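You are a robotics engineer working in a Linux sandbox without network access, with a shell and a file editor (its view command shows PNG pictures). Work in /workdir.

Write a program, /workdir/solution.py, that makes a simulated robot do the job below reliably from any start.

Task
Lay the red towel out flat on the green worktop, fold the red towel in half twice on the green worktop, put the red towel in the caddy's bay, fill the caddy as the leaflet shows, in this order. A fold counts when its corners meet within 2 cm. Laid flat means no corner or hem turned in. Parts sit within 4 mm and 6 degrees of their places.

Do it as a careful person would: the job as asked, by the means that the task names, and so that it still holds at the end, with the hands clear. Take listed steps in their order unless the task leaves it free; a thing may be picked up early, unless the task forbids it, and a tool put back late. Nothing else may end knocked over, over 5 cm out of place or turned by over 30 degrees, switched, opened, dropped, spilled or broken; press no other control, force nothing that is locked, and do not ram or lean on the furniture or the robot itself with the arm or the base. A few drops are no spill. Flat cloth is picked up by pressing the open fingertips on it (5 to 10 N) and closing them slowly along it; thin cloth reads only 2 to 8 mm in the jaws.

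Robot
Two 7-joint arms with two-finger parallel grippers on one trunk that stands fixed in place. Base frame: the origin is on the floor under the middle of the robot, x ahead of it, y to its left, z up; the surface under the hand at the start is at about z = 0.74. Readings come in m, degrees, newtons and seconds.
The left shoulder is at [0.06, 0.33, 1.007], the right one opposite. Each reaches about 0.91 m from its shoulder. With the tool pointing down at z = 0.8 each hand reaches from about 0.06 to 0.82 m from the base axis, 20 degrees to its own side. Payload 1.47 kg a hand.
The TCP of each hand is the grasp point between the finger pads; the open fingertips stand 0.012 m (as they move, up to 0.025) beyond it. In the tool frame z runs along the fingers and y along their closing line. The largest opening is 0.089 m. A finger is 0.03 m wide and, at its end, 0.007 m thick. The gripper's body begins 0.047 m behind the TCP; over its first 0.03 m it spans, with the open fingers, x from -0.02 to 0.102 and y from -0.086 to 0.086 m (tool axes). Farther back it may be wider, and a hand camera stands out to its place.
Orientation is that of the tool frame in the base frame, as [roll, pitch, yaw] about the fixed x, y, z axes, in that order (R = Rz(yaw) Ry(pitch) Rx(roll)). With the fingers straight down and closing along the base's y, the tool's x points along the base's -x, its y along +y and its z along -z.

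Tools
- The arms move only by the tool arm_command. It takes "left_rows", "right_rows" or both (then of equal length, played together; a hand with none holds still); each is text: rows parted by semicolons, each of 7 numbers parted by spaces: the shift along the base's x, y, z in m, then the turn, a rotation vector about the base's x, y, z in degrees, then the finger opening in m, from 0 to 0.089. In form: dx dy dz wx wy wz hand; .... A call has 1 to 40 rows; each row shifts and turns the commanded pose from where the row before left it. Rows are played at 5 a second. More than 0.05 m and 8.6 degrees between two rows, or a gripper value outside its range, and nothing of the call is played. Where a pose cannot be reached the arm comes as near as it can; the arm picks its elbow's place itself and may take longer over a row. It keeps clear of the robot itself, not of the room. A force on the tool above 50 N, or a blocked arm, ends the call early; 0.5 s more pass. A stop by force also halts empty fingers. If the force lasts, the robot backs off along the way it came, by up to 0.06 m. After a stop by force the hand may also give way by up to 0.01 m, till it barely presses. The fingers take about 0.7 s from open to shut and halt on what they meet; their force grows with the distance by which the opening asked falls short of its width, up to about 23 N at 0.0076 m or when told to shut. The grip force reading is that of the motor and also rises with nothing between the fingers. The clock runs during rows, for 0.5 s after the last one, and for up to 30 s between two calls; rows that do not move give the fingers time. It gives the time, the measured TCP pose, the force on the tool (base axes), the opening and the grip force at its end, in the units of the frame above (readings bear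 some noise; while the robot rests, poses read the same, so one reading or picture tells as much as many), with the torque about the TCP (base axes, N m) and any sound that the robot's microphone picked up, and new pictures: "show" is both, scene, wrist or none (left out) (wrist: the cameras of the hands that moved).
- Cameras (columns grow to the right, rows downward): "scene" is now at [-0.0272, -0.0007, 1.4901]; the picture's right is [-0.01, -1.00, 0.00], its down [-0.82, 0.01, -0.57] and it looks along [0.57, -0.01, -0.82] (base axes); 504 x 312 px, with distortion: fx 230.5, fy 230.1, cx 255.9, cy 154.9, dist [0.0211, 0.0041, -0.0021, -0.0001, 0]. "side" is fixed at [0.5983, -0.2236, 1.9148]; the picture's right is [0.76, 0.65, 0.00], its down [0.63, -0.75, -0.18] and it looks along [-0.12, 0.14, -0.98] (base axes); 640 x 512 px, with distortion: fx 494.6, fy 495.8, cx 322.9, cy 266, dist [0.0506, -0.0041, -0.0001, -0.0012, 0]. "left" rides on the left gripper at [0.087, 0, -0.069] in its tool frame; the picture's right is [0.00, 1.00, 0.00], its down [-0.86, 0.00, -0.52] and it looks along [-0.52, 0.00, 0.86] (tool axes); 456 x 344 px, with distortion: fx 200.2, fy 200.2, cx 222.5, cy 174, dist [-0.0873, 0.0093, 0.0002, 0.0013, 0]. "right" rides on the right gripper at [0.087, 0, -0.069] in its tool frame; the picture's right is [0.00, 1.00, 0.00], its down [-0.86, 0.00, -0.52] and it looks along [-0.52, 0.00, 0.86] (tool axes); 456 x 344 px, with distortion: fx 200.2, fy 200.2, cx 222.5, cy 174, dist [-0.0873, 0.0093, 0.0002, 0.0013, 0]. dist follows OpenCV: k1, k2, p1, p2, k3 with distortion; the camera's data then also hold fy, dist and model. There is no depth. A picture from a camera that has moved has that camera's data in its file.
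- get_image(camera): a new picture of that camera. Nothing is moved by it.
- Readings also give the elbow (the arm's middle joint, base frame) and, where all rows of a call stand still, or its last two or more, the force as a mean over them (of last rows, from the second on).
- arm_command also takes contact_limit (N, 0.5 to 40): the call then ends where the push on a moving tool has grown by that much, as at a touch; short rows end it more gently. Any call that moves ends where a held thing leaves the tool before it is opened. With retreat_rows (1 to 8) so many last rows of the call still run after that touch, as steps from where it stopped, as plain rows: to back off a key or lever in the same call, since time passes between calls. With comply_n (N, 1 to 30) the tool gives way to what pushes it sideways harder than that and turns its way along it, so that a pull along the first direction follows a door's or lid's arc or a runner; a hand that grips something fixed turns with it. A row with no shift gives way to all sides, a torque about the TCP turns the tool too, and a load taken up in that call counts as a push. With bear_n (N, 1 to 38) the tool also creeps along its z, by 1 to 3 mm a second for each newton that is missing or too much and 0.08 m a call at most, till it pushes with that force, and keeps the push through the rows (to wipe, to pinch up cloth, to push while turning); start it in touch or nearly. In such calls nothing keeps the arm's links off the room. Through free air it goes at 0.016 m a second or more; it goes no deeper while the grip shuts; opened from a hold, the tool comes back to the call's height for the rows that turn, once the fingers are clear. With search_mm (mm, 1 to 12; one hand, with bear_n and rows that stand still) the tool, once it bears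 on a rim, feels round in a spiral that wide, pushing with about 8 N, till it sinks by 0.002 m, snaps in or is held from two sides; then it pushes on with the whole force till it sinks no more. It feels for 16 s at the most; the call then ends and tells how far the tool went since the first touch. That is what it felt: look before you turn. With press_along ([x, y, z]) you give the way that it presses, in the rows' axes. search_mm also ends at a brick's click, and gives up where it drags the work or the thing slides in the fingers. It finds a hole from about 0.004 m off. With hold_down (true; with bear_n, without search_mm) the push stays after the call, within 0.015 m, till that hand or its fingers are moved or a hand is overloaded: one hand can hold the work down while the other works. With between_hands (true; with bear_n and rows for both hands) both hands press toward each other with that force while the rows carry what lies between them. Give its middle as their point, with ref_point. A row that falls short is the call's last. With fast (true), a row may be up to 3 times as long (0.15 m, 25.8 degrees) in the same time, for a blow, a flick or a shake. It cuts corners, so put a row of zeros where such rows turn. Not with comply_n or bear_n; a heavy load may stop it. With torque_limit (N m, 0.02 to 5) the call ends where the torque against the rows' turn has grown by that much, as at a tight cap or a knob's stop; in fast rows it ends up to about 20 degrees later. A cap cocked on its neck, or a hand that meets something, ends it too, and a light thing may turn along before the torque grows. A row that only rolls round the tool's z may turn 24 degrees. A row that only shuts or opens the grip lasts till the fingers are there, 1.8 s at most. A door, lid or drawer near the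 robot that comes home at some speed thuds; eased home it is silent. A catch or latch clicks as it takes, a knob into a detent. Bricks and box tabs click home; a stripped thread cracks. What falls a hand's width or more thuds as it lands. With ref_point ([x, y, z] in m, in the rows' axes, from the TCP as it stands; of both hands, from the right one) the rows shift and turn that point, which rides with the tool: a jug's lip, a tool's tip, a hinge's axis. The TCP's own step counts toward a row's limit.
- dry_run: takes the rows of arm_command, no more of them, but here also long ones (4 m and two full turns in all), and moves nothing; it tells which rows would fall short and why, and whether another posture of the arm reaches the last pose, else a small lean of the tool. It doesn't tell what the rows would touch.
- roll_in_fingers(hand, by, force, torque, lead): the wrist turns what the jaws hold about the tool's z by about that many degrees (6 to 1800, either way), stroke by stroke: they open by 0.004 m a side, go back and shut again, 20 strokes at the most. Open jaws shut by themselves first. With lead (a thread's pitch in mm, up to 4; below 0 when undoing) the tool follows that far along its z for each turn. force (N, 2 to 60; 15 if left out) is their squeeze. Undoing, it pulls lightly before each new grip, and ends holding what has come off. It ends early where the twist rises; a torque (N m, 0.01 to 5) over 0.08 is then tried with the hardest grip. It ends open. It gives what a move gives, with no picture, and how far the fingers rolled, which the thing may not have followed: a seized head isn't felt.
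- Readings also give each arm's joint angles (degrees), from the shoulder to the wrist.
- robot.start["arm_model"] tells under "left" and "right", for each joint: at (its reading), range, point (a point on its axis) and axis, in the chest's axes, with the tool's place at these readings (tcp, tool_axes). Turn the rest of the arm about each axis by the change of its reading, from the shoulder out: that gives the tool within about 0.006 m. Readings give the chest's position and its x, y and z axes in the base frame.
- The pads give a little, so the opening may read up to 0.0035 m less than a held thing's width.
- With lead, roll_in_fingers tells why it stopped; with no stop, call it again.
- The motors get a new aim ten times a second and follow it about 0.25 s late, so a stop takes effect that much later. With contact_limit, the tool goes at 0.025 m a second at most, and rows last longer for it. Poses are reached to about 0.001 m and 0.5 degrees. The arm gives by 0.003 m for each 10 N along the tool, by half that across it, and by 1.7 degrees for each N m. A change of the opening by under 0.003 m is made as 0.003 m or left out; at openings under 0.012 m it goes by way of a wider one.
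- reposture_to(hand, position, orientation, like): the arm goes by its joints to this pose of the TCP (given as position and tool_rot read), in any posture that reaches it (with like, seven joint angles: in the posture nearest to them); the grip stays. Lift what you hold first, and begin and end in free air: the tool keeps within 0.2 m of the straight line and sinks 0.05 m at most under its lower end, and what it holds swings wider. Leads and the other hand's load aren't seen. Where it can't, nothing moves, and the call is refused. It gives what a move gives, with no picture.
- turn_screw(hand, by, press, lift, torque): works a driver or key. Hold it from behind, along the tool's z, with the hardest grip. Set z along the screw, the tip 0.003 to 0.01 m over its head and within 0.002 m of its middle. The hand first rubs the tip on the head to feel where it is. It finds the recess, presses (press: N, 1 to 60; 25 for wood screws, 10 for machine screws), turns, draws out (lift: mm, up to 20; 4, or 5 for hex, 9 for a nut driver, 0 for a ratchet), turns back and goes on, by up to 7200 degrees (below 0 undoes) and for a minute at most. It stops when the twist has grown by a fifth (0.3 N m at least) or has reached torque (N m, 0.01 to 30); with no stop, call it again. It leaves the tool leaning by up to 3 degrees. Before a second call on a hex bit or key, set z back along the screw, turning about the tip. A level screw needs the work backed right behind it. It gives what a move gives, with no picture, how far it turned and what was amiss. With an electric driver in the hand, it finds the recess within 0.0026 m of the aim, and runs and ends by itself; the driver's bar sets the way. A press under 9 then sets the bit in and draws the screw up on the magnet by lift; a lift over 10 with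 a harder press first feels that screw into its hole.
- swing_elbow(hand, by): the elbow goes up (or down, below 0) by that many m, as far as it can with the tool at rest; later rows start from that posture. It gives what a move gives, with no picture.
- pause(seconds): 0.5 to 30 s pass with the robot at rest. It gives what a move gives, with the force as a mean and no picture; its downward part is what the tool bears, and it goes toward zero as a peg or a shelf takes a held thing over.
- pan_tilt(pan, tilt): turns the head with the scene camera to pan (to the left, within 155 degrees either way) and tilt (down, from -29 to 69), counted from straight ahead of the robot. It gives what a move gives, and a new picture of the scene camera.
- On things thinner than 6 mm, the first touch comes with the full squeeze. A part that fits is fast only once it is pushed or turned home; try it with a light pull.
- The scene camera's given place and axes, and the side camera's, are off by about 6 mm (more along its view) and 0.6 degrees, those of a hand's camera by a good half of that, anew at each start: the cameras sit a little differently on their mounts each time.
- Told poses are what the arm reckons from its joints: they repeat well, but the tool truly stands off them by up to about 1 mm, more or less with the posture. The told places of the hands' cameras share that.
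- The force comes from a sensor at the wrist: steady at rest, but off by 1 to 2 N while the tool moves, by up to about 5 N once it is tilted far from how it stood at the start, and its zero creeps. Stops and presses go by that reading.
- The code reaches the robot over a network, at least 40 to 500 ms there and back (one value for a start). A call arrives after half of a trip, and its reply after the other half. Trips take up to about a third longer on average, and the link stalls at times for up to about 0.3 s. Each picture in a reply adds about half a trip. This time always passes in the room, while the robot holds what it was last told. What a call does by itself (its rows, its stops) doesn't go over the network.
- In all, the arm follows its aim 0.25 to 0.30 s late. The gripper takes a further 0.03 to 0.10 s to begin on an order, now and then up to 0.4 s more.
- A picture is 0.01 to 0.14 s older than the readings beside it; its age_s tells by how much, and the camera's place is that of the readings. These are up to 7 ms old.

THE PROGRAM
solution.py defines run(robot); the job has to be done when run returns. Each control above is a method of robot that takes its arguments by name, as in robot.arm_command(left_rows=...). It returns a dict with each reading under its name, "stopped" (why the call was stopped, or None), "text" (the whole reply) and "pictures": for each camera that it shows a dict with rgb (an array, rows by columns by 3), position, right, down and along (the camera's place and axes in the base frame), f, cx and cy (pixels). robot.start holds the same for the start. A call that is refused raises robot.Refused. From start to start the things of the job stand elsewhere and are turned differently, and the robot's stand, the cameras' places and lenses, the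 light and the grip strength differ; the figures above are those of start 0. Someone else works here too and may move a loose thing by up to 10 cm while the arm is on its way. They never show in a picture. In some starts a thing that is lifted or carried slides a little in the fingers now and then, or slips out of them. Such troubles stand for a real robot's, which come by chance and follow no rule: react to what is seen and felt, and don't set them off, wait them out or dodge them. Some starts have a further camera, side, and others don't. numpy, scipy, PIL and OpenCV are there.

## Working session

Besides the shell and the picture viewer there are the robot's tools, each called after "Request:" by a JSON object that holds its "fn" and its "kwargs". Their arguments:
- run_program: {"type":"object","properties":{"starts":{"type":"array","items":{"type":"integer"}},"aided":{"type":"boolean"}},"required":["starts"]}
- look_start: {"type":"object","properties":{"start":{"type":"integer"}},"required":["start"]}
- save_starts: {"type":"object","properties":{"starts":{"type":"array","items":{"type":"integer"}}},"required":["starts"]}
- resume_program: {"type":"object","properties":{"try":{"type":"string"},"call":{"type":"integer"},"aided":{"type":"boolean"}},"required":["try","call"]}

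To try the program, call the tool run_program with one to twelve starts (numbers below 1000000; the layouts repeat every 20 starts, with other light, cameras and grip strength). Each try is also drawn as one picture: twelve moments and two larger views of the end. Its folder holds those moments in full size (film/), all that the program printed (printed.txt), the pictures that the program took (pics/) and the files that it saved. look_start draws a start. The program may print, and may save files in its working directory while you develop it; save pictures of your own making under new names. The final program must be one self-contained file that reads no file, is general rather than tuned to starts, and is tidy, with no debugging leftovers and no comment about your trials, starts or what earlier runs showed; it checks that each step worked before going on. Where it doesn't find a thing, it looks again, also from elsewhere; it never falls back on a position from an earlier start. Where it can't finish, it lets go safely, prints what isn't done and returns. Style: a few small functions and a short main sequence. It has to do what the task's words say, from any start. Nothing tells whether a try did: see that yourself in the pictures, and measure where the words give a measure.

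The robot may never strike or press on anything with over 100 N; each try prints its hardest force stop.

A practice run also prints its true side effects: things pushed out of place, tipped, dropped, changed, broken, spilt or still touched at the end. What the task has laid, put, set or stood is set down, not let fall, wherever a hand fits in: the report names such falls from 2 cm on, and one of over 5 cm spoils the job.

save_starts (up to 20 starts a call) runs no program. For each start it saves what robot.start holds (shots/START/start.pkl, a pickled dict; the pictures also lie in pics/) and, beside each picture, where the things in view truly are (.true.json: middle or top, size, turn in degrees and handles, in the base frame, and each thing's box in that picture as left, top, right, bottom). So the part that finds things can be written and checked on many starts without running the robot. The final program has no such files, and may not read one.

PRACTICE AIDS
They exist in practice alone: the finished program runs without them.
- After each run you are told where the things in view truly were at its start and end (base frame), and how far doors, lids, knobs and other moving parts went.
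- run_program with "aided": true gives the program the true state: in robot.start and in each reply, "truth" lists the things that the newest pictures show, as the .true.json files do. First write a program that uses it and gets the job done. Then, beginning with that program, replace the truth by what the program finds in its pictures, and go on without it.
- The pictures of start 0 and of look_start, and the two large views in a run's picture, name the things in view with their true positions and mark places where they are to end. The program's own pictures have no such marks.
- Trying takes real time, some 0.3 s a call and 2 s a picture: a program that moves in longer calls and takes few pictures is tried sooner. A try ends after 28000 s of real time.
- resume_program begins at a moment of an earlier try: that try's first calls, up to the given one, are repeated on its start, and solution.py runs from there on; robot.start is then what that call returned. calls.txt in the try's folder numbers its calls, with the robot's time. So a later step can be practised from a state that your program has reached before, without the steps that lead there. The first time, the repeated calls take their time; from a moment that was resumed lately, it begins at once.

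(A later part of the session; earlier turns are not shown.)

```bash
cd /workdir && cat src/c_room.py src/d_items.py
```

```text
# ---------------------------------------------------------------- worktop and caddy

Room = namedtuple("Room", "front right left leaflet_foot leaflet_left")
RIM, HOLE_FLOOR = TABLE + 0.034, TABLE + 0.006
CADDY_HALF = np.array([0.137, 0.142])
RACK_EDGE = 0.062
BAY = np.array([-0.034, 0.0])
HOLES = np.array([[0.0992, 0.1037], [0.0992, 0.0327], [0.0992, -0.0374], [0.0992, -0.1037]])
HOLE_RADII = (0.0242, 0.0242, 0.0195, 0.0195)


def find_room(views):
    """The worktop's front and ends and the leaflet's foot, from the green in views of both halves."""
    plans = [Plan(view, (0.1, -0.95), (1.0, 0.95), step=0.004) for view in views]
    green = np.any([ndimage.gaussian_filter(np.nan_to_num(abs(p.red) + abs(p.blue), nan=1), 1) < 0.14 for p in plans], axis=0)
    green = np.any(blobs(ndimage.binary_opening(green, iterations=2), 400) or [green], axis=0)
    x, y = plans[0].xy[:, 0, 0], plans[0].xy[0, :, 1]
    across = green.sum(0) > 25
    if across.sum() < 150:
        raise Failed("the worktop was not found")
    right, left = y[across][[0, -1]]
    front = np.percentile(x[green.argmax(0)][across], 10)
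    foot = np.percentile(x[-1 - green[::-1].argmax(0)][across & (abs(y - right - 0.26) < 0.07)], 85)
    beside_leaflet = green[abs(x - foot - 0.025) < 0.015].any(0) & (y > right + 0.35)
    return Room(front, right, left, foot, y[beside_leaflet.argmax()])


def on_caddy(caddy, points):
    """Base-frame places of points given in the frame of the caddy, which is [x, y, yaw]."""
    return caddy[:2] + turned(points, caddy[2])


def caddy_template(yaw, step):
    """Weights that are positive on the caddy's rack and rim, negative in its holes and round it."""
    cells = turned(grid((-0.22, -0.22), (0.22 + step / 2,) * 2, step), -yaw)
    outside = (abs(cells) - CADDY_HALF).max(-1)
    holes = np.any([length(cells - hole) < radius for hole, radius in zip(HOLES, HOLE_RADII)], axis=0)
    wood = (outside < 0) & ((outside > -0.007) | (cells[..., 0] > RACK_EDGE))
    weights = np.where(holes, -2.0, wood * 1.0) - 0.7 * ((outside > 0.003) & (outside < 0.02))
    return np.float32(weights / weights.clip(0).sum())


def step_up(plan, layer, low, high, usual):
    """How much a layer rises from some points to others; one strong rise counts as 1."""
    return np.nansum(np.tanh((plan.sample(layer, high) - plan.sample(layer, low)) / usual))


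def hole_contrast(plan, xy, index, margin):
    return step_up(plan, plan.light, xy + circle(HOLE_RADII[index] - margin), xy + circle(HOLE_RADII[index] + margin), 0.6)


def caddy_contrast(plan, caddy, margin, empty):
    """How well the caddy's outer edge and its empty holes lie on edges in the plan."""
    outside, inside = (on_caddy(caddy, outline(box(*CADDY_HALF + m), 16)) for m in (margin, -margin))
    holes = on_caddy(caddy, HOLES)
    return 0.5 * step_up(plan, plan.red, outside, inside, 0.3) + sum(hole_contrast(plan, holes[i], i, margin) for i in empty)


def find_caddy(view, room, empty=range(4)):
    """The caddy's place, or None."""
    coarse = Plan(view, (room.front - 0.15, room.right), (room.front + 0.5, room.right + 1.0), RIM, 0.004)
    wood = (abs(coarse.red - 0.39) < 0.14) & (abs(coarse.blue + 0.12) < 0.15) & (coarse.light > -0.5)
    wood = np.float32(wood & (coarse.xy[..., 0] > room.front - 0.03))
    matches = np.array([cv2.matchTemplate(wood, caddy_template(yaw, 0.004), cv2.TM_CCORR) for yaw in range(0, 360, 4)])
    turn, *cell = np.unravel_index(matches.argmax(), matches.shape)
    log('caddy match', matches.max())  #DEV
    if matches.max() < 0.3:
        return None
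    caddy = np.array([*(coarse.low + 0.22 + np.array(cell) * 0.004), 4.0 * turn])
    fine = Plan(view, caddy[:2] - 0.22, caddy[:2] + 0.22, RIM)
    for margin in (0.004, 0.0015):
        caddy = climb(lambda c: caddy_contrast(fine, c, margin, empty), caddy, np.array([1, 1, 300]) * margin)
    return caddy


# ---------------------------------------------------------------- finding the condiments

def worktop_nearby(plan, layer):
    """What a layer reads on the bare worktop round each cell."""
    bare = (abs(plan.red) < 0.09) & (abs(plan.red + plan.blue) < 0.13) & (plan.light > -0.6)
    return ndimage.uniform_filter(np.where(bare, layer, 0), 70) / (ndimage.uniform_filter(bare * 1.0, 70) + 1e-3)


def is_red(plan):
    return ramp(plan.red, 0.35, 0.85)


def is_yellow(plan):
    return ramp(-plan.blue, 0.15, 0.6) * ramp(plan.red, 0.7, 0.5)


def is_black(plan):
    return ramp(worktop_nearby(plan, plan.light) - plan.light, 0.2, 0.6) * ramp(plan.red, 0.35, 0.2)


def is_silvery(plan):
    pale = plan.red + plan.blue
    return ramp(pale, worktop_nearby(plan, pale) + 0.04, 0.2) * ramp(plan.red, 0.28, 0.2) * ramp(plan.light, -0.7, -0.4)


# A part is a colour test and a convex profile of (height, radius) pairs; grip is the TCP's height over the foot.
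Item = namedtuple("Item", "name radius height grip parts")
BOTTLE = [(0.001, 0.018), (0.005, 0.0235), (0.099, 0.0235), (0.131, 0.0173)]
NOZZLE = [(0.131, 0.007), (0.156, 0.002)]
POT = [(0.001, 0.0185), (0.058, 0.0185)]
CAP = [(0.068, 0.019), (0.083, 0.013)]
LEAFLET_ORDER = (
    Item("ketchup bottle", 0.0235, 0.156, 0.114, [(is_red, NOZZLE), (is_red, BOTTLE)]),
    Item("mustard bottle", 0.0235, 0.156, 0.114, [(is_yellow, NOZZLE), (is_yellow, BOTTLE)]),
    Item("salt pot", 0.019, 0.083, 0.068, [(is_silvery, CAP), (is_silvery, POT)]),
    Item("pepper pot", 0.019, 0.083, 0.068, [(is_silvery, CAP), (is_black, POT)]),
)
UP = np.array([0.0, 0.0, 1.0])
Place = namedtuple("Place", "foot axis")


def surface(profile, place):
    """Points on the rings of a profile that is set on a place."""
    first = np.cross(place.axis, [1, 0, 0] if abs(place.axis[2]) > 0.5 else UP)
    frame = np.array([first, np.cross(place.axis, first)]) / length(first)
    return np.vstack([place.foot + height * place.axis + circle(radius) @ frame for height, radius in profile])


def ground_under(caddy, xy, radius=0.0):
    """Height of what a thing of this radius rests on: the worktop, the towel in the bay, the rack or a hole's floor."""
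    local = turned(xy - caddy[:2], -caddy[2])
    if (abs(local) > CADDY_HALF).any():
        return TABLE
    if local[0] < RACK_EDGE:
        return HOLE_FLOOR + 0.004
    in_hole = (length(HOLES - local) < 0.006) & (np.array(HOLE_RADII) > radius)
    return HOLE_FLOOR if radius and in_hole.any() else RIM


def item_colours(plan, room, caddy, item):
    """For each part, +1 where its colour shows, -1 where another does, and 0 where that tells nothing."""
    x, y = np.moveaxis(plan.xy, -1, 0)
    beyond = (x < room.front + 0.01) | (x > room.leaflet_foot - 0.012) | (y < room.right + 0.012)
    over_caddy = (abs(turned(plan.xy - caddy[:2], -caddy[2])) < CADDY_HALF + 0.02).all(-1)
    doubtful = {is_red: over_caddy & (plan.red < 1.15), is_yellow: False, is_silvery: beyond, is_black: beyond}
    colours = [(np.nan_to_num(2 * test(plan) - 1), doubtful[test]) for test, _ in item.parts]
    return [np.where(doubt, np.minimum(colour, 0), colour) for colour, doubt in colours]


def silhouette_match(plan, colours, item, place):
    """For each part, the sum of its colour over its silhouette, and the silhouette's area."""
    hulls = [plan.cells(plan.shadow(surface(profile, place))) for _, profile in item.parts]
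    low = np.maximum(np.vstack(hulls).min(0).astype(int) - 2, 0)
    window = tuple(slice(a, max(a, b)) for a, b in zip(low, np.vstack(hulls).max(0).astype(int) + 3))
    covered = np.zeros(plan.seen[window].shape)
    sums = np.zeros((len(hulls), 2))
    for index, hull in enumerate(hulls if covered.size else []):
        mask = np.zeros(covered.shape, np.uint8)
        cv2.fillConvexPoly(mask, cv2.convexHull(np.int32((hull - low)[:, ::-1] * 16)), 255, cv2.LINE_AA, 4)
        share = np.maximum(mask / 255 - covered, 0)
        covered += share
        sums[index] = np.sum(share * colours[index][window]), np.sum(share * plan.seen[window])
    return sums


def item_guesses(plan, colours, item):
    """Rough middles of the item, standing (x, y) and lying (x, y, bearing), from the patches of its colours."""
    patches = ndimage.binary_opening(np.max(colours, axis=0) > 0, iterations=4)
    for patch in [p for p in blobs(patches, 400) if (colours[0][p] > 0).sum() > 150][:5]:
        seen_at = plan.xy[patch].mean(0)
        standing, lying = (seen_at + (plan.eye[:2] - seen_at) * up / (plan.eye[2] - TABLE) for up in (0.55 * item.height, item.radius))
        way = bearing(np.linalg.svd(plan.xy[patch] - seen_at, full_matrices=False)[2][0])
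        yield from (standing, np.append(lying, way), np.append(lying, way + 180))


def find_item(views, room, caddy, item, guess=None):
    """The item's place, standing or lying, or None; with a guess it is only sought there."""
    def place_of(v):
        if len(v) == 2:
            return Place(np.append(v, ground_under(caddy, v, item.radius)), UP)
        foot = v[:2] - unit(v[2]) * item.height / 2
        return Place(np.append(foot, ground_under(caddy, v[:2]) + item.radius), np.append(unit(v[2]), 0))

    def match(v):
        return sum(silhouette_match(plan, c, item, place_of(v)) for plan, c in zip(plans, colours))

    def convincing(sums):
        return sums[:, 0].sum() > 0.4 * sums[:, 1].sum() and sums[-1, 0] > 0.15 * sums[-1, 1] + 20

    window = [(room.front - 0.08, room.right - 0.06), (room.leaflet_foot + 0.1, room.leaflet_left + 0.35)]
    plans = [Plan(view, *(window if guess is None else (guess[:2] - 0.16, guess[:2] + 0.16))) for view in views]
    colours = [item_colours(plan, room, caddy, item) for plan in plans]
    guesses = [guess] if guess is not None else [g for plan, c in zip(plans, colours) for g in item_guesses(plan, c, item)]
    fits = [climb(lambda v: match(v)[:, 0].sum() / 1000, g, np.array([0.008, 0.008, 8])[:len(g)]) for g in guesses]
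    log('item', item.name, [(v.round(3).tolist(), match(v).round().tolist()) for v in sorted(fits, key=lambda v: -match(v)[:, 0].sum())[:3]])  #DEV
    fits = [v for v in fits if convincing(match(v))]
    return place_of(max(fits, key=lambda v: match(v)[:, 0].sum())) if fits else None
```

```bash
cd /workdir && cat src/e_scene.py src/h_fill.py dev/x2.py dev/mk.sh dev/load.py dev/lg.sh
```

```text
# ---------------------------------------------------------------- keeping clear, looking about

def shell(low, high):
    """Points on the faces of a box, about 2 cm apart."""
    axes = [np.linspace(a, b, int((b - a) / 0.02) + 2) for a, b in zip(low, high)]
    points = np.stack(np.meshgrid(*axes), -1).reshape(-1, 3)
    return points[(np.isclose(points, low) | np.isclose(points, high)).any(1)]


HAND_BODY = np.vstack([shell((-0.02, -0.086, -0.077), (0.102, 0.086, -0.047)),
                       shell((-0.05, -0.06, -0.15), (0.115, 0.06, -0.077))])


def hand_points(p, load=None):
    half = max(p[6] / 2, load.radius if load else 0)
    finger = np.array([[x, half + y, z] for x in (-0.015, 0.015) for y, z in ((0.008, 0.015), (0.012, -0.015), (0.03, -0.045))])
    points = [HAND_BODY, finger, finger * [1, -1, 1]]
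    if load:
        points.append(surface([(0, load.radius), (0.04, load.radius)], Place(load.grip * UP, -UP)))
    return attitude(p).apply(np.vstack(points)) + p[:3]


def clearance(scene, p, load=None, but=None):
    """The gap between the hand with its load and the walls, leaflet, caddy and condiments other than one."""
    room, points = scene.room, hand_points(p, load)
    x, y, z = points.T
    leaflet = [0.94 * (room.leaflet_foot - x) + 0.34 * (z - TABLE), y - room.leaflet_left, room.right + 0.1 - y, z - TABLE - 0.27]
    caddy = [*(abs(turned(points[:, :2] - scene.caddy[:2], -scene.caddy[2])) - CADDY_HALF).T, z - RIM]
    gaps = [y - room.right, room.left - y, room.leaflet_foot + 0.2 - x, np.max(leaflet, axis=0), np.max(caddy, axis=0)]
    for item, place in scene.places:
        if item is not but:
            up = np.clip((points - place.foot) @ place.axis, 0, item.height - item.radius)
            gaps.append(length(points - place.foot - np.outer(up, place.axis)) - item.radius)
    return np.min(gaps)


def wrist_allows(hand, p):
    return abs(p[3] - azimuth(hand, p)) < 168


def viewpoint(hand, xy, height, heading=0.0):
    """The pose whose camera sees this place from above, at this height over the worktop."""
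    way = unit(heading)
    return in_reach(hand, pose(xy - way * (0.05 + 0.1 * height), TABLE + height - 0.095, heading, OPEN, way * 20))


def travel(arms, hand, goal, over):
    """Go to a pose by way of a height."""
    start = arms.at(hand)
    return arms.move({hand: [in_reach(hand, changed(start, z=max(start[2], over))), in_reach(hand, changed(goal, z=max(goal[2], over))), goal]})


def look_from(arms, hand, xy, height, heading=0.0, over=0.95):
    travel(arms, hand, viewpoint(hand, np.asarray(xy, float), height, heading), over)
    return arms.look(hand)


Scene = namedtuple("Scene", "room caddy places")
REST = {LEFT: pose((0.33, 0.3), 1.27, 0, OPEN, (20, 0)), RIGHT: pose((0.33, -0.33), 1.27, 0, OPEN, (20, 0))}


def get_ready(arms):
    """Bring both hands to rest above the worktop, cameras forward, and survey it."""
    arms.move({hand: [changed(arms.at(hand), z=1.1), changed(REST[hand], z=1.15, heading=arms.at(hand)[3], lean=(0, 0))] for hand in REST})
    for hand in REST:
        arms.unwind(hand, REST[hand])
    views = {hand: arms.look(hand) for hand in REST}
    room = find_room(views.values())
    return Scene(room, locate_caddy(arms, room, [views[RIGHT]]), [])


def locate_caddy(arms, room, views=(), empty=range(4)):
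    spots = [(room.front + x, room.right + y) for x, y in ((0.17, 0.45), (0.22, 0.35), (0.2, 0.55))]
    for view in chain(views, (look_from(arms, RIGHT, spot, 0.42) for spot in spots)):
        caddy = find_caddy(view, room, empty)
        if caddy is not None:
            return caddy
    raise Failed("the caddy was not found")


def calibrate(arms, scene, hand):
    """Find where the hand's camera sits, from its fingertips against the bare worktop."""
    for x, y in ((0.2, 0.0), (0.26, 0.05), (0.23, -0.03)):
        spot = (scene.room.front + x, free_from(scene) + 0.1 + y)
        travel(arms, hand, in_reach(hand, pose(spot, 0.86, 0, OPEN)), 1.05)
        shift, contrast = camera_shift(arms.look(hand), arms.width(hand))
        log('shift', hand, shift * 1000, contrast)  #DEV
        if contrast > 0.3 and length(shift) < 0.015:
            arms.camera_shift[hand] = shift
            break
    travel(arms, hand, REST[hand], 1.05)


def free_from(scene):
    """The y from which the worktop, to the left of the caddy and the leaflet, is free for the towel."""
    return max(on_caddy(scene.caddy, box(*CADDY_HALF))[:, 1].max() + 0.04, scene.room.leaflet_left + 0.08)


# ---------------------------------------------------------------- filling the caddy

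OVER_ITEMS = 0.95


def survey_items(arms, room, index):
    """The caddy and the condiments, looking on from further places until the one that is due is found."""
    spots = [(0.17, 0.45, 0), (0.2, 0.2, 0), (0.2, 0.33, 90), (0.12, 0.3, 0), (0.22, 0.7, 0)]
    views = []
    for x, y, heading in spots:
        views.append(look_from(arms, RIGHT, (room.front + x, room.right + y), 0.44, heading))
        if len(views) < 2:
            continue
        caddy = locate_caddy(arms, room, views, range(index, 4))
        done = [(item, Place(np.append(hole, HOLE_FLOOR), UP)) for item, hole in zip(LEAFLET_ORDER[:index], on_caddy(caddy, HOLES))]
        loose = [(item, find_item(views[-2:], room, caddy, item)) for item in LEAFLET_ORDER[index:]]
        if loose[0][1]:
            return Scene(room, caddy, done + [pair for pair in loose if pair[1]])
    raise Failed(f"the {LEAFLET_ORDER[index].name} was not found")


def best_grip(scene, item, xy, z, liked):
    """The pose for the fingers round a standing item whose heading leaves the hand the most room."""
    poses = [pose(xy, z + item.grip, heading, 2 * item.radius + 0.022) for heading in range(-180, 190, 10)]
    return max((p for p in poses if wrist_allows(RIGHT, p)),
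               key=lambda p: min(clearance(scene, p, but=item), 0.03) - 3e-5 * abs(p[3] - liked))


def aim_at_hole(arms, scene, index, seat):
    """The seating pose, corrected by a close look at the hole, or None if the hole is not there."""
    travel(arms, RIGHT, changed(seat, z=OVER_ITEMS, opening=OPEN), OVER_ITEMS)
    plan = Plan(arms.look(RIGHT), seat[:2] - 0.06, seat[:2] + 0.06, RIM, 0.0005)
    hole = seat[:2]
    for margin in (0.005, 0.0012):
        hole = climb(lambda xy: hole_contrast(plan, xy, index, margin), hole, margin)
    log('hole', hole, hole - seat[:2], hole_contrast(plan, hole, index, 0.002))  #DEV
    return changed(seat, hole - seat[:2]) if hole_contrast(plan, hole, index, 0.002) > 7 else None


def pick_up(arms, scene, item, grip):
    """Look once more from right above, then take hold; tells whether the item is held."""
    travel(arms, RIGHT, changed(grip, z=grip[2] + 0.1 + 0.156 - item.height, opening=OPEN), OVER_ITEMS)
    place = find_item([arms.look(RIGHT)], scene.room, scene.caddy, item, grip[:2])
    if place is None or length(place.foot[:2] - grip[:2]) > 0.012:
        return False
    grip = changed(grip, place.foot[:2] - grip[:2])
    arms.move({RIGHT: [changed(grip, (0, 0, 0.06))]})
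    return close_on(arms, item, grip)


def close_on(arms, item, grip):
    arms.move({RIGHT: [grip]}, step=0.01, contact_limit=6)
    if arms.at(RIGHT)[2] > grip[2] + 0.006:
        return False
    arms.move({RIGHT: [changed(arms.at(RIGHT), opening=0)]}, rest=1)
    return holds(arms, item)


def holds(arms, item):
    return 1.4 * item.radius < arms.width(RIGHT) < 2 * item.radius + 0.004


def carrying_path(scene, item, start, goal):
    """The shortest way that keeps clear of the other things and over the worktop; a high one if no low one does."""
    def room_along(path):
        poses = np.vstack([np.linspace(a, b, 8) for a, b in zip([start] + path, path)])
        return min(min(clearance(scene, p, item, item), p[0] - scene.room.front - 0.025) for p in poses)

    middle = (start + goal) / 2
    detours = sorted(grid((-0.12, -0.12), (0.13, 0.13), 0.04).reshape(-1, 2), key=length)
    paths = [[changed(middle, d, heading=h), goal] for d in detours for h in (middle[3], goal[3], start[3])]
    least = min(0.008, room_along([start]), clearance(scene, goal, item, item)) - 0.001
    high = [changed(p, z=HOLE_FLOOR + 0.17 + item.grip) for p in (start, goal)] + [goal]
    return next((path for path in paths if room_along(path) > least), high)


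def lower_into_hole(arms, item, seat):
    """Lower the held item till it rests, feeling for the hole if it meets the rim; tells whether it is in."""
    def inside():
        return holds(arms, item) and arms.at(RIGHT)[2] < seat[2] + 0.02

    arms.move({RIGHT: [changed(seat, (0, 0, 0.034))]})
    arms.move({RIGHT: [changed(seat, (0, 0, -0.004))]}, step=0.008, contact_limit=4)
    if holds(arms, item) and not inside():
        arms.play({RIGHT: [[0] * 7] * 3}, bear_n=8, search_mm=5)
    if inside() and arms.at(RIGHT)[2] > seat[2] + 0.003:
        arms.move({RIGHT: [changed(arms.at(RIGHT), z=seat[2] - 0.002)]}, step=0.008, contact_limit=8)
    return inside()


def let_go(arms, item):
    here = changed(arms.at(RIGHT), opening=2 * item.radius + 0.022)
    arms.move({RIGHT: [here]}, rest=2)
    arms.move({RIGHT: [changed(here, -0.07 * attitude(here).apply(UP))]}, step=0.025)


def set_down(arms, item, p):
    """Put the held item on what lies under a pose."""
    if not arms.move({RIGHT: [changed(p, (0, 0, 0.025))]}, step=0.02):
        arms.move({RIGHT: [changed(p, (0, 0, -0.008))]}, step=0.008, contact_limit=3)
    let_go(arms, item)


def move_to_hole(arms, scene, index):
    """One go at taking a standing item to its hole; tells whether it was set in."""
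    item, place = scene.places[index]
    seat = best_grip(scene, item, on_caddy(scene.caddy, HOLES[index]), HOLE_FLOOR, 110)
    seat = aim_at_hole(arms, scene, index, seat)
    if seat is None or not pick_up(arms, scene, item, best_grip(scene, item, place.foot, place.foot[2], seat[3])):
        let_go(arms, item)
        return False
    taken, seat = arms.at(RIGHT), changed(seat, opening=0)
    start, goal = (changed(p, z=RIM + 0.012 + item.grip) for p in (taken, seat))
    path = carrying_path(scene, item, start, goal)
    log('path', np.array(path)[:, :4].round(3).tolist())  #DEV
    arms.move({RIGHT: [start] + path}, step=0.02)
    seated = holds(arms, item) and lower_into_hole(arms, item, seat)
    if seated or not holds(arms, item):
        let_go(arms, item)
    else:
        arms.move({RIGHT: path[::-1] + [start]}, step=0.02)
        set_down(arms, item, taken)
    return seated


def stand_up(arms, scene, index):
    """Take a lying item by its middle, tip it upright and set it on the free part of the worktop."""
    item, place = scene.places[index]
    way = place.axis[:2]
    heading = azimuth(RIGHT, place.foot) + np.clip(wrap(bearing(way) - azimuth(RIGHT, place.foot)), -168, 168)
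    grips = [(pose(place.foot[:2] + way * (up + 0.008), place.foot[2] + 0.008, heading, 2 * item.radius + 0.02, -way * lean), up, lean)
             for lean in (28, 18) for up in item.height * np.array([0.5, 0.4, 0.6])]
    grip, up, lean = max(grips, key=lambda g: min(clearance(scene, g[0], but=item), 0.015))
    log('stand_up', grip, clearance(scene, grip, but=item))  #DEV
    if clearance(scene, grip, but=item) < -0.01:
        raise Failed(f"the {item.name} lies where the hand does not fit")
    travel(arms, RIGHT, changed(grip, (0, 0, 0.05)), 1.0)
    if not close_on(arms, item, grip):
        return let_go(arms, item)
    spot = np.array([max(scene.room.front + 0.16, 0.44), free_from(scene) + 0.07])
    facing = azimuth(RIGHT, spot)
    upright = pose(spot, TABLE + up + 0.008, facing, 0, unit(facing) * (90 - lean))
    lifted = changed(grip, z=1.0, opening=0)
    over = pose(spot, 1.0, facing, 0, -unit(facing) * lean)
    arms.move({RIGHT: [lifted, changed(over, lean=(0, 0)), changed(over, z=0.88, lean=(0, 0)), changed(upright, z=0.88)]}, step=0.03)
    set_down(arms, item, upright) if holds(arms, item) else let_go(arms, item)


def is_seated(scene, index):
    item, place = scene.places[index]
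    return place.axis[2] > 0.5 and length(place.foot[:2] - on_caddy(scene.caddy, HOLES[index])) < 0.006


def fill_hole(arms, room, index):
    for _ in range(8):
        scene = survey_items(arms, room, index)
        item, place = scene.places[index]
        log('fill', item.name, place, arms.things.get(item.name, {}).get('centre'), scene.caddy)  #DEV
        if place.axis[2] < 0.5:
            stand_up(arms, scene, index)
        elif is_seated(scene, index) or move_to_hole(arms, scene, index):
            return
    raise Failed(f"the {item.name} did not go into its hole")

def run(robot):
    arms=Arms(robot)
    try:
        scene=get_ready(arms); log(scene)
        for h in REST: calibrate(arms,scene,h)
        c=np.array(arms.things['red towel']['centre'][:2])
        look_from(arms,LEFT,c+[0.015,0],0.38); look_from(arms,LEFT,c+[0.07,0],0.25); look_from(arms,LEFT,c+[-0.05,0],0.25)
        travel(arms,LEFT,REST[LEFT],1.0)
        for i in range(4): fill_hole(arms,scene.room,i)
        look_from(arms,RIGHT,scene.caddy[:2],0.44)
    except Failed as e: print(e)
# mk.sh main.py : dev build;  mk.sh : final build
cd /workdir
if [ -n "$1" ]; then cat src/[a-y]_*.py $1 > solution.py; else cat src/[a-z]_*.py | grep -v '#DEV' > solution.py; fi
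python3 -m py_compile solution.py && wc -l solution.py
import glob,sys
for f in sorted(glob.glob('src/[a-y]_*.py')): exec(compile(open(f).read(),f,'exec'))
def log(*a): pass
def ld(run,s,c,shift=None):
    d=pickle.load(open(f'runs/{run:03d}_start{s}/p{c:03d}.pkl','rb'))
    v=View(d['pic'],d['shift'] if shift is None else shift,d['width']); v.d=d; return v
def calls(run,s): return [int(f[-7:-4]) for f in sorted(glob.glob(f'runs/{run:03d}_start{s}/p[0-9]*.pkl'))]
def tile(ims,cols,out='a'):
    H=max(i.shape[0] for i in ims);W=max(i.shape[1] for i in ims)
    ims=[cv2.copyMakeBorder(i,0,H-i.shape[0],0,W-i.shape[1],0) for i in ims]
    while len(ims)%cols: ims.append(ims[0]*0)
    cv2.imwrite('view/'+out+'.png',np.vstack([np.hstack(ims[i:i+cols]) for i in range(0,len(ims),cols)]))
S19=(2,3,5,6,9,11,12,13,14,15,17,18)
sed -E 's/ j\[[^]]*\]//g; s/ F\[[^]]*\]//g' "$@" | cut -c1-170
```

```bash
cd /workdir && cat dev/lib1.py dev/e4.py
```

```text
import numpy as np, cv2, time, pickle, json
from scipy.spatial.transform import Rotation as Rot
np.set_printoptions(precision=3, suppress=True, linewidth=200)
OPEN=0.089
HANDS=('left','right')
SHOULDER={'left':np.array([0.06,0.33,1.007]),'right':np.array([0.06,-0.33,1.007])}
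def log(*a):
    with open('log.txt','a') as f: print(*a,file=f)
def unit(a): return np.array([np.cos(np.radians(a)),np.sin(np.radians(a))])
def bearing(v): return np.degrees(np.arctan2(v[1],v[0]))
def wrap(a,m=360.): return (a+m/2)%m-m/2
def attitude(p):
    return Rot.from_rotvec([p[5],-p[4],0],degrees=True)*Rot.from_euler('xz',[180,p[3]],degrees=True)
class Bot:
    def __init__(s,robot):
        s.robot=robot; s.r=robot.start; s.n=0; s.towel=None
        s.grip={h:(0.0 if s.r[h+'_finger_force']>8 else min(OPEN,s.r[h+'_grip_width'])) for h in HANDS}
        s.note(s.r)
    def note(s,r):
        for t in r.get('truth') or []:
            if t['name']=='red towel': s.towel=t
            s.__dict__.setdefault('things',{})[t['name']]=t
    def pose(s,h):
        R=Rot.from_euler('xyz',s.r[h+'_tool_rot'],degrees=True); z=R.apply([0,0,1])
        lean=z[:2]/max(1e-9,np.hypot(*z[:2]))*np.degrees(np.arccos(np.clip(-z[2],-1,1)))
        b=bearing((Rot.from_rotvec([-lean[1],lean[0],0],degrees=True)*R).apply([1,0,0]))
        p=np.array(s.r[h+'_position'])
        guess=bearing(p-SHOULDER[h])+s.r[h+'_joint angles'][6]*(1 if h=='left' else -1)
        return np.array([*p,guess+wrap(b-guess),*lean,s.grip[h]])
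    def P(s,h,xyz=None,b=None,lean=None,w=None,d=None,base=None):
        p=(s.pose(h) if base is None else base).copy()
        if xyz is not None: p[:len(xyz)]=xyz
        if d is not None: p[:3]+=d
        if b is not None: p[3]=b
        if lean is not None: p[4:6]=lean
        if w is not None: p[6]=w
        return p
    def go(s,step=0.045,turn=8.0,hold=0,n=1,**kw):
        paths={h:np.vstack([s.pose(h),kw.pop(h)]) for h in HANDS if h in kw}
        rows={h:[] for h in paths}
        for i in range(len(next(iter(paths.values())))-1):
            N=n
            for p in paths.values():
                d=p[i+1]-p[i]
                N=max(N,int(np.ceil(np.linalg.norm(d[:3])/step-1e-6)),int(np.ceil((abs(d[3])+np.hypot(*d[4:6]))/turn)))
            for h,p in paths.items():
                q=np.linspace(p[i],p[i+1],N+1)
                rows[h]+=[[*(b[:3]-a[:3]),*(attitude(b)*attitude(a).inv()).as_rotvec(degrees=True),b[6]] for a,b in zip(q,q[1:])]
        for h in rows: rows[h]+=[[0]*6+[rows[h][-1][6]]]*hold
        return s.play(rows,**kw)
    def play(s,rows,**kw):
        N=len(next(iter(rows.values())))
        for a in range(0,N,40):
            t=time.time(); t0=s.r['time_s']
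            s.r=s.robot.arm_command(**{h+'_rows':';'.join(' '.join(f'{v:.5f}' for v in r) for r in rr[a:a+40]) for h,rr in rows.items()},**kw)
            s.n+=1
            for h in rows: s.grip[h]=rows[h][a:a+40][-1][6]
            short=[l[:110] for l in s.r['text'].split('\n') if 'out of reach' in l or 'sound' in l or 'clear of' in l]
            log(f"#{s.n} t={s.r['time_s']:.1f} ({s.r['time_s']-t0:.1f}/{time.time()-t:.0f}s) r{N}",*[f"{h[0].upper()} {s.pose(h)[:3]} {s.pose(h)[3:6].round().astype(int)} F{s.r[h+'_force']} w{s.r[h+'_grip_width']} j{np.round(s.r[h+'_joint angles']).astype(int)}" for h in rows],(s.r['stopped'] or '')[:70],*short)
            if s.r['stopped']: break
        return s.r
    def pic(s,cam,name=None):
        r=s.robot.get_image(camera=cam); s.n+=1
        s.note(r); p=r['pictures'][cam]
        if name:
            pickle.dump({'pic':p,'truth':r.get('truth'),'r':{k:v for k,v in s.r.items() if k not in('pictures','arm_model')}},open(f'{name}.pkl','wb'))
            cv2.imwrite(f'{name}.png',p['rgb'][...,::-1])
        if s.towel: log(f'#{s.n} pic',cam,name,s.towel['own_corners'],s.towel['lies_open'])
        return p
def pinch(b,spots,w0=0.05,force=7,dw=0.007,z0=0.785):
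    """spots: hand -> (xy, bearing)"""
    b.go(**{h:[b.P(h,[*p,z0+0.06],be,(0,0),w0),b.P(h,[*p,z0],be,(0,0),w0)] for h,(p,be) in spots.items()})
    b.go(**{h:b.P(h,[*p,0.768]) for h,(p,be) in spots.items()},step=0.01)
    ws=list(np.arange(w0-dw,0.0125,-dw))
    b.play({h:[[0]*6+[w] for w in [w0,w0]+ws+[0,0]] for h in spots},bear_n=force)
TABLE=0.74
def project(p,X):
    X=np.asarray(X,float)-p['position']; d=np.maximum(X@p['along'],1e-6)
    x,y=X@p['right']/d,X@p['down']/d; k1,k2,p1,p2,k3=p['dist']; r2=np.minimum(x*x+y*y,4)
    k=1+r2*(k1+r2*(k2+r2*k3))
    return np.stack([p['f']*(x*k+2*p1*x*y+p2*(r2+2*x*x))+p['cx'],p['fy']*(y*k+p1*(r2+2*y*y)+2*p2*x*y)+p['cy']],-1)
def plan(p,lo,hi,z=TABLE,res=0.001,rows=None):
    X,Y=np.meshgrid(np.arange(lo[0],hi[0],res),np.arange(lo[1],hi[1],res),indexing='ij')
    uv=project(p,np.stack([X,Y,X*0+z],-1)).astype(np.float32)
    h,w=p['rgb'].shape[:2]
    ok=(uv[...,0]>1)&(uv[...,0]<w-2)&(uv[...,1]>1)&(uv[...,1]<(rows or h)-2)
    return cv2.remap(p['rgb'],uv[...,0],uv[...,1],cv2.INTER_CUBIC),ok,np.stack([X,Y],-1)
def redness(im):
    f=cv2.GaussianBlur(im.astype(np.float32),(0,0),0.8)
    return (f[...,0]-f[...,1])/(f[...,0]+f[...,1]+10)
def inward(p,c,r=0.04):
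    im,ok,XY=plan(p,c[:2]-0.06,c[:2]+0.06,c[2])
    m=(redness(im)>0.03)&ok&(np.linalg.norm(XY-c[:2],axis=-1)<r)
    v=XY[m].mean(0)-c[:2]
    return v/np.linalg.norm(v)
def reach_lean(h,xyz,L=0.635):
    v=np.array(xyz)-SHOULDER[h]; r=np.hypot(*v[:2])
    for t in range(0,61):
        s,c=np.sin(np.radians(t)),np.cos(np.radians(t))
        if np.hypot(r-0.247*s-0.076*c,v[2]+0.247*c-0.076*s)<L: break
    return v[:2]/r*t
def at(b,h,xyz,be=None,w=None,base=None):
    return b.P(h,xyz,be,reach_lean(h,xyz),w,base=base)
def view(b,h,xy,H,name,be=0):
    """camera H above the table, xy in the clear part of the picture"""
    u=unit(be); p=np.array([*(np.array(xy)-u*(0.05+0.1*H)),TABLE+H-0.095])
    b.go(**{h:b.P(h,p,be,u*20,OPEN)})
    return b.pic(h,name)
def pinch2(b,spots,w0=0.04,force=7,dw=0.007,z0=0.79):
    """spots: hand -> (corner xy, inward unit, bearing, inset of the outer finger); the inner finger stays put"""
    mid={h:np.array(c[:2])+v*(s0+w0/2) for h,(c,v,be,s0) in spots.items()}
    b.go(**{h:[b.P(h,[*mid[h],z0+0.05],spots[h][2],(0,0),w0),b.P(h,[*mid[h],z0],spots[h][2],(0,0),w0),b.P(h,[*mid[h],0.7675],spots[h][2],(0,0),w0)] for h in spots})
    ws=[w0,w0]+list(np.arange(w0-dw,0.0125,-dw))+[0,0]; dd=-np.diff([w0]+ws)/2
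    b.play({h:[[*(spots[h][1]*d),0,0,0,0,w] for w,d in zip(ws,dd)] for h in spots},bear_n=force)
def release(b,outs,w1=0.045,z=0.7675):
    """outs: hand -> outward unit"""
    b.go(**{h:b.P(h,[*b.pose(h)[:2],z]) for h in outs},step=0.01)
    ws=[0.013]+list(np.arange(0.02,w1+0.004,0.008)); dd=np.diff([0]+ws)/2
    b.play({h:[[*(outs[h]*d),0,0,0,0,w] for w,d in zip(ws,dd)]+[[0,0,0,0,0,0,ws[-1]],[0,0,.02,0,0,0,ws[-1]],[0,0,.04,0,0,0,ws[-1]]] for h in outs})
def start_no():
    import os,re
    return int(re.findall(r'start(\d+)',os.getcwd())[-1])
def settle(b,h,xyz):
    R=attitude([0,0,0,0,20,0]); az=bearing(np.array(xyz)-SHOULDER[h])*(-1 if h=='left' else 1)
    b.r=b.robot.reposture_to(hand=h,position=list(xyz),orientation=list(R.as_euler('xyz',degrees=True)),like=[az,-30,0,135,0,60,az]); b.n+=1
    log('#',b.n,'reposture',b.r['time_s'],b.r[h+'_joint angles'])
def grab(b,h,mid,be,w0,shift=(0,0),force=7,dw=0.007):
    b.go(**{h:[b.P(h,[*mid,0.83],be,(0,0),w0),b.P(h,[*mid,0.785],be,(0,0),w0),b.P(h,[*mid,0.7675],be,(0,0),w0)]})
    ws=[w0,w0]+list(np.arange(w0-dw,0.0125,-dw))+[0,0]; dd=-np.diff([w0]+ws)/w0
    b.play({h:[[*(np.array(shift)*d),0,0,0,0,w] for w,d in zip(ws,dd)]},bear_n=force)
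def ungrab(b,h,w1,shift=(0,0),force=3):
    ws=[0,0,0.013]+list(np.arange(0.02,w1+0.004,0.007)); dd=np.diff([0]+ws)/w1
    b.play({h:[[*(np.array(shift)*d),0,0,0,0,w] for w,d in zip(ws,dd)]},bear_n=force)
def grab2(b,S,force=7,dw=0.007):
    """S: hand -> (anchor xy where the inner finger stays, outward closing dir deg, beta, w0)"""
    b.go(**{h:[b.P(h,[*(a+unit(o)*w0/2),z],be,(0,0),w0) for z in (0.83,0.785,0.7675)] for h,(a,o,be,w0) in S.items()})
    n=int(np.ceil((max(s[3] for s in S.values())-0.014)/dw)); rows={}
    for h,(a,o,be,w0) in S.items():
        ws=[w0]+list(np.linspace(w0,0.014,n+1))+[0,0]; dd=np.diff([w0]+ws)/2
        rows[h]=[[*(unit(o)*d),0,0,0,0,w] for w,d in zip(ws,dd)]
    b.play(rows,bear_n=force)
def arc(p,q,H,n=8):
    t=np.linspace(0,np.pi,n+1)[1:]
    P=p+np.outer((1-np.cos(t))/2,q-p); P[:,2]+=H*np.sin(t); return P
def ungrab2(b,O,w1=0.055,force=3):
    """O: hand -> outward dir deg"""
    ws=[0,0,0.013]+list(np.linspace(0.02,w1,6)); dd=np.diff([0]+ws)/2
    b.play({h:[[*(unit(o)*d),0,0,0,0,w] for w,d in zip(ws,dd)] for h,o in O.items()},bear_n=force)
def choose(h,c,v,later=()):
    """camera bearing across the closing line v, far from the wrist's limit now and after the later turns"""
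    az=bearing(c[:2]-SHOULDER[h][:2]); best=None
    for sg in (90,-90):
        be=az+wrap(bearing(v)+sg-az)
        cost=max([abs(be-az)]+[abs(be+wrap(t-bearing(v))-az) for t in later])
        if best is None or cost<best[0]: best=(cost,be)
    return best[1]
def run(robot):
    b=Bot(robot); T=b.things
    tx,ty,_=T['green worktop']['top']; c=np.array(b.towel['centre']); k=np.array(T['barbecue caddy']['centre'])
    L,R='left','right'; front=tx-0.28; y0=k[1]+0.15+0.06
    b.go(left=[b.P(L),b.P(L,[c[0]-0.08,c[1],1.0],0,(20,0))],right=[b.P(R,[*b.pose(R)[:2],1.1]),b.P(R,[0.4,-0.25,1.1],0,(20,0))])
    p=b.pic(L,'t0')
    own=np.array(b.towel['own_corners']); out=np.array(b.towel['corners'])
    sc=[np.linalg.norm(out-o,axis=1).min()+(o[2]-0.741) for o in own]
    i=int(np.argmin(sc)); A=own[i]; v=inward(p,A)
    be=choose(L,A,v,[-90])
    pinch2(b,{L:(A,v,be,0.012)})
    b.pic(L,'g0')
    off=be-bearing(v)                       # bearing of the camera less that of the inward line
    def beL(inw): return -20+wrap(inw+off+20)
    x=max(front+0.16,0.42)
    b.go(left=[b.P(L,d=[0,0,0.1]),at(b,L,[x+0.05,0.3,1.27],beL(-90)),at(b,L,[x,y0+0.0,1.25],beL(-90))],hold=2)
    b.go(left=[at(b,L,[x,y0+0.14,1.17]),at(b,L,[x,y0+0.46,0.95])],step=0.03)
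    b.pic('scene','s0')
    C=np.array(b.towel['own_corners'])[(i+2)%4]
    p=view(b,R,C[:2],0.25,'t1')
    C=np.array(b.towel['own_corners'])[(i+2)%4]; v=inward(p,C)
    be=choose(R,C,v,[90])
    pinch2(b,{R:(C,v,be,0.012)}); offR=be-bearing(v)
    b.pic(R,'g1')
    def beR(inw): return 30+wrap(inw+offR-30)
    x0=max(front,0.28); x1=x0+0.33; ya,yb=y0+0.02+0.41,y0+0.02
    b.go(left=[at(b,L,[x,y0+0.46,1.0]),at(b,L,[x0,ya,1.04])],right=[b.P(R,d=[0,0.02,0.1]),at(b,R,[x0,yb,1.04],beR(90))],hold=2)
    b.pic('scene','s1')
    b.go(left=[at(b,L,[x0+0.1,ya,0.96]),at(b,L,[x1,ya,0.78])],right=[at(b,R,[x0+0.1,yb,0.96]),at(b,R,[x1,yb,0.78])],step=0.03)
    release(b,{R:unit(-90)})
    p=view(b,R,[x1-0.15,yb+0.1],0.32,'t2')
    own=np.array(b.towel['own_corners'])
    D=own[3-i]; v=inward(p,D)
    be=choose(R,D,v,[45,135])
    pinch2(b,{R:(D,v,be,0.012)}); offR=be-bearing(v)
    b.pic(R,'g2')
    ya,yb=y0+0.03+0.335,y0+0.03
    b.go(left=[b.P(L,d=[0,0,0.1]),at(b,L,[x1+0.05,ya,1.1],beL(-45))],right=[b.P(R,d=[0,0,0.1]),at(b,R,[x1+0.05,yb,1.1],beR(45))],hold=2)
    b.pic('scene','s2')
    x2=x0+0.05
    b.go(left=[at(b,L,[x1-0.03,ya,1.0]),at(b,L,[x2,ya,0.78])],right=[at(b,R,[x1-0.03,yb,1.0]),at(b,R,[x2,yb,0.78])],step=0.03)
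    release(b,{L:unit(135),R:unit(-135)})
    b.go(right=b.P(R,[0.4,-0.25,1.05],0,(20,0)),left=b.P(L,d=[0,0,0.1]))
    view(b,L,[x2+0.13,(ya+yb)/2],0.38,'t3')
```

```bash
cd /workdir && cat dev/e12.py dev/e16.py
```

```text
def grabs(b,S,w0,force=7,dw=0.007,low=0.0125):
    """S: hand -> (mid xy, beta); symmetric closing"""
    b.go(**{h:[b.P(h,[*m,z],be,(0,0),w0) for z in (0.795,0.771)] for h,(m,be) in S.items()})
    ws=[w0,w0]+list(np.arange(w0-dw,low,-dw))+[0,0]
    b.play({h:[[*(unit(S[h][1])*0.0006*(-1)**i),0,0,0,0,w] for i,w in enumerate(ws)] for h in S},bear_n=force)
def opens(b,S,w1,shift=(0,0)):
    ws=[0,0.013]+list(np.linspace(0.023,w1,int((w1-0.023)/0.01)+2)); dd=np.diff([0]+ws)/w1
    b.play({h:[[*(unit(S[h][1])*0.0006*(-1)**i+np.array(shift)*d),0,0,0,0,w] for i,(w,d) in enumerate(zip(ws,dd))] for h in S},bear_n=4)
def run(robot):
    b=Bot(robot); L,R='left','right'
    pL=np.array([0.578,0.158]); pR=np.array([0.313,0.155]); a=0.6
    b.go(left=b.P(L,[*pL,0.86],a,(0,0),0.05))
    b.go(right=[b.P(R,[pR[0],-0.05,0.86],a+90,(0,0),0.05),b.P(R,[*pR,0.82],a+180,(0,0),0.05)])
    grabs(b,{L:(pL,a),R:(pR,a+180)},0.05)
    def both(path,D,off,**k):
        b.go(left=[b.P(L,[*(np.array([x,y])+unit(t)*D/2),z],t+off[0]) for x,y,z,t in path],right=[b.P(R,[*(np.array([x,y])-unit(t)*D/2),z],t+off[1]) for x,y,z,t in path],**k)
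    c=(pL+pR)/2; D=0.267
    both([(*c,0.83,3),(0.5,0.02,1.0,10)],D,(0,180),hold=3,step=0.03)
    b.pic(L)
    v=unit(100); c=np.array([0.5,0.02])
    both([(*(c+v*0.015),0.985,10),(*(c+v*0.25),0.79,10),(*(c+v*0.29),0.77,10)],D,(0,180),step=0.025)
    b.go(left=b.P(L,w=0.03,d=[*v*0.015,0]),right=b.P(R,w=0.03,d=[*v*0.015,0]),n=3,hold=1)
    b.go(left=[b.P(L,d=[0,0.01,0.06]),b.P(L,[0.5,0.35,0.95],0)],right=[b.P(R,d=[0,0.01,0.05]),b.P(R,[0.35,-0.15,0.95],90,(0,0))])
    view(b,L,c+v*0.2+[0.02,0],0.3,'t')
    own=np.array(b.towel['own_corners'])[:,:2]; out=np.array(b.towel['corners'])[:,:2]
    eN,eF=(own[0]+own[3])/2,(own[1]+own[2])/2; f=out[np.argsort(out@v)[-2:]].mean(0); e=(eN+eF)/2; a=bearing(f-e); n=unit(a)
    pR=e+n*0.022; pL=f-n*0.016; w0=0.075
    b.go(left=b.P(L,[*pL,0.86],a,(0,0),w0))
    b.go(right=b.P(R,[*pR,0.86],a-180,(0,0),w0))
    grabs(b,{L:(pL,a),R:(pR,a-180)},w0)
    for s in (0.006,-0.006):
        if not 0.0095<b.r['right_grip_width']<0.0128: break
        opens(b,{R:(pR,a-180)},w0)
        grabs(b,{R:(pR+unit(a+90)*s,a-180)},w0)
    b.pic(R,'r')
    c=(pL+pR)/2; D=np.linalg.norm(pL-pR)+0.002
    both([(*c,0.83,a),(0.56,0.1,0.925,90)],D,(0,-180),hold=3,step=0.03)
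    b.pic('scene','s2')
    both([(0.545,0.1,0.9,90),(0.39,0.1,0.79,90),(0.36,0.1,0.774,90)],D,(0,-180),step=0.025)
    b.go(left=b.P(L,w=0.045,d=[-0.022,0,0]),right=b.P(R,w=0.045,d=[-0.022,0,0]),n=4,hold=1)
    b.go(left=[b.P(L,d=[-0.01,0,0.06]),b.P(L,[0.4,0.4,0.95],0)],right=[b.P(R,d=[-0.01,0,0.06]),b.P(R,[0.35,0.05,0.9],0,(0,0))])
    view(b,R,[0.42,0.1],0.22,'u')
def grabs(b,S,w0,force=7,dw=0.007,low=0.0125):
    """S: hand -> (mid xy, beta); symmetric closing"""
    b.go(**{h:[b.P(h,[*m,z],be,(0,0),w0) for z in (0.795,0.771)] for h,(m,be) in S.items()})
    ws=[w0,w0]+list(np.arange(w0-dw,low,-dw))+[0,0]
    b.play({h:[[*(unit(S[h][1])*0.0006*(-1)**i),0,0,0,0,w] for i,w in enumerate(ws)] for h in S},bear_n=force)
def opens(b,S,w1,shift=(0,0)):
    ws=[0,0.013]+list(np.linspace(0.023,w1,int((w1-0.023)/0.01)+2)); dd=np.diff([0]+ws)/w1
    b.play({h:[[*(unit(S[h][1])*0.0006*(-1)**i+np.array(shift)*d),0,0,0,0,w] for i,(w,d) in enumerate(zip(ws,dd))] for h in S},bear_n=4)
def push(b,h,anchor,o,be,w0,force=8,lean=3,dw=0.006):
    u=unit(o); m=anchor+u*w0/2
    b.go(**{h:[b.P(h,[*m,z],be,-u*lean,w0) for z in (0.80,0.774)]})
    ws=[w0,w0,w0]+list(np.arange(w0-dw,0.0125,-dw))+[0,0]; dd=np.diff([w0]+ws)/2
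    b.play({h:[[*(u*d+unit(be)*0.0003*(-1)**i),0,0,0,0,w] for i,(w,d) in enumerate(zip(ws,dd))]},bear_n=force)
def run(robot):
    b=Bot(robot); L,R='left','right'
    b.pic(R); w0=0.088
    p=np.array([0.452,0.013])
    b.go(right=b.P(R,[*p,0.84],-90,(0,0),w0))
    push(b,R,p,180,-90,w0,10,0)
    b.pic(R,'c0')
    k=np.array([0.453,-0.216]); a=-6; v=unit(a); n=unit(a+90)
    b.go(right=[b.P(R,[*(p+[0,0.01]),0.82],lean=(0,-15)),b.P(R,[*(p+[0,0.08]),1.0],lean=(0,-50))],step=0.03,hold=2)
    b.pic(R,'c1'); b.pic('scene','s1')
    k=k+n*0.05
    b.go(right=b.P(R,[*(k-v*0.15),1.02],a,v*50),hold=2,step=0.03)
    b.pic('side','s2')
    e=k+v*(0.1125-0.016)
    b.go(right=[b.P(R,[*(k-v*0.15),0.96],lean=v*50),b.P(R,[*(k-v*0.02),0.85],lean=v*35),b.P(R,[*(e-v*0.02),0.80],lean=v*20),b.P(R,[*e,0.783],lean=v*20)],step=0.02)
    b.pic(R,'c2')
    opens(b,{R:(e,a)},w0,-n*w0/2)
    b.pic(R,'c3')
    b.go(right=[b.P(R,d=[-0.02,0,0.1]),b.P(R,[0.4,-0.2,0.9],0)])
    view(b,R,k-n*0.05,0.25,'v')
```

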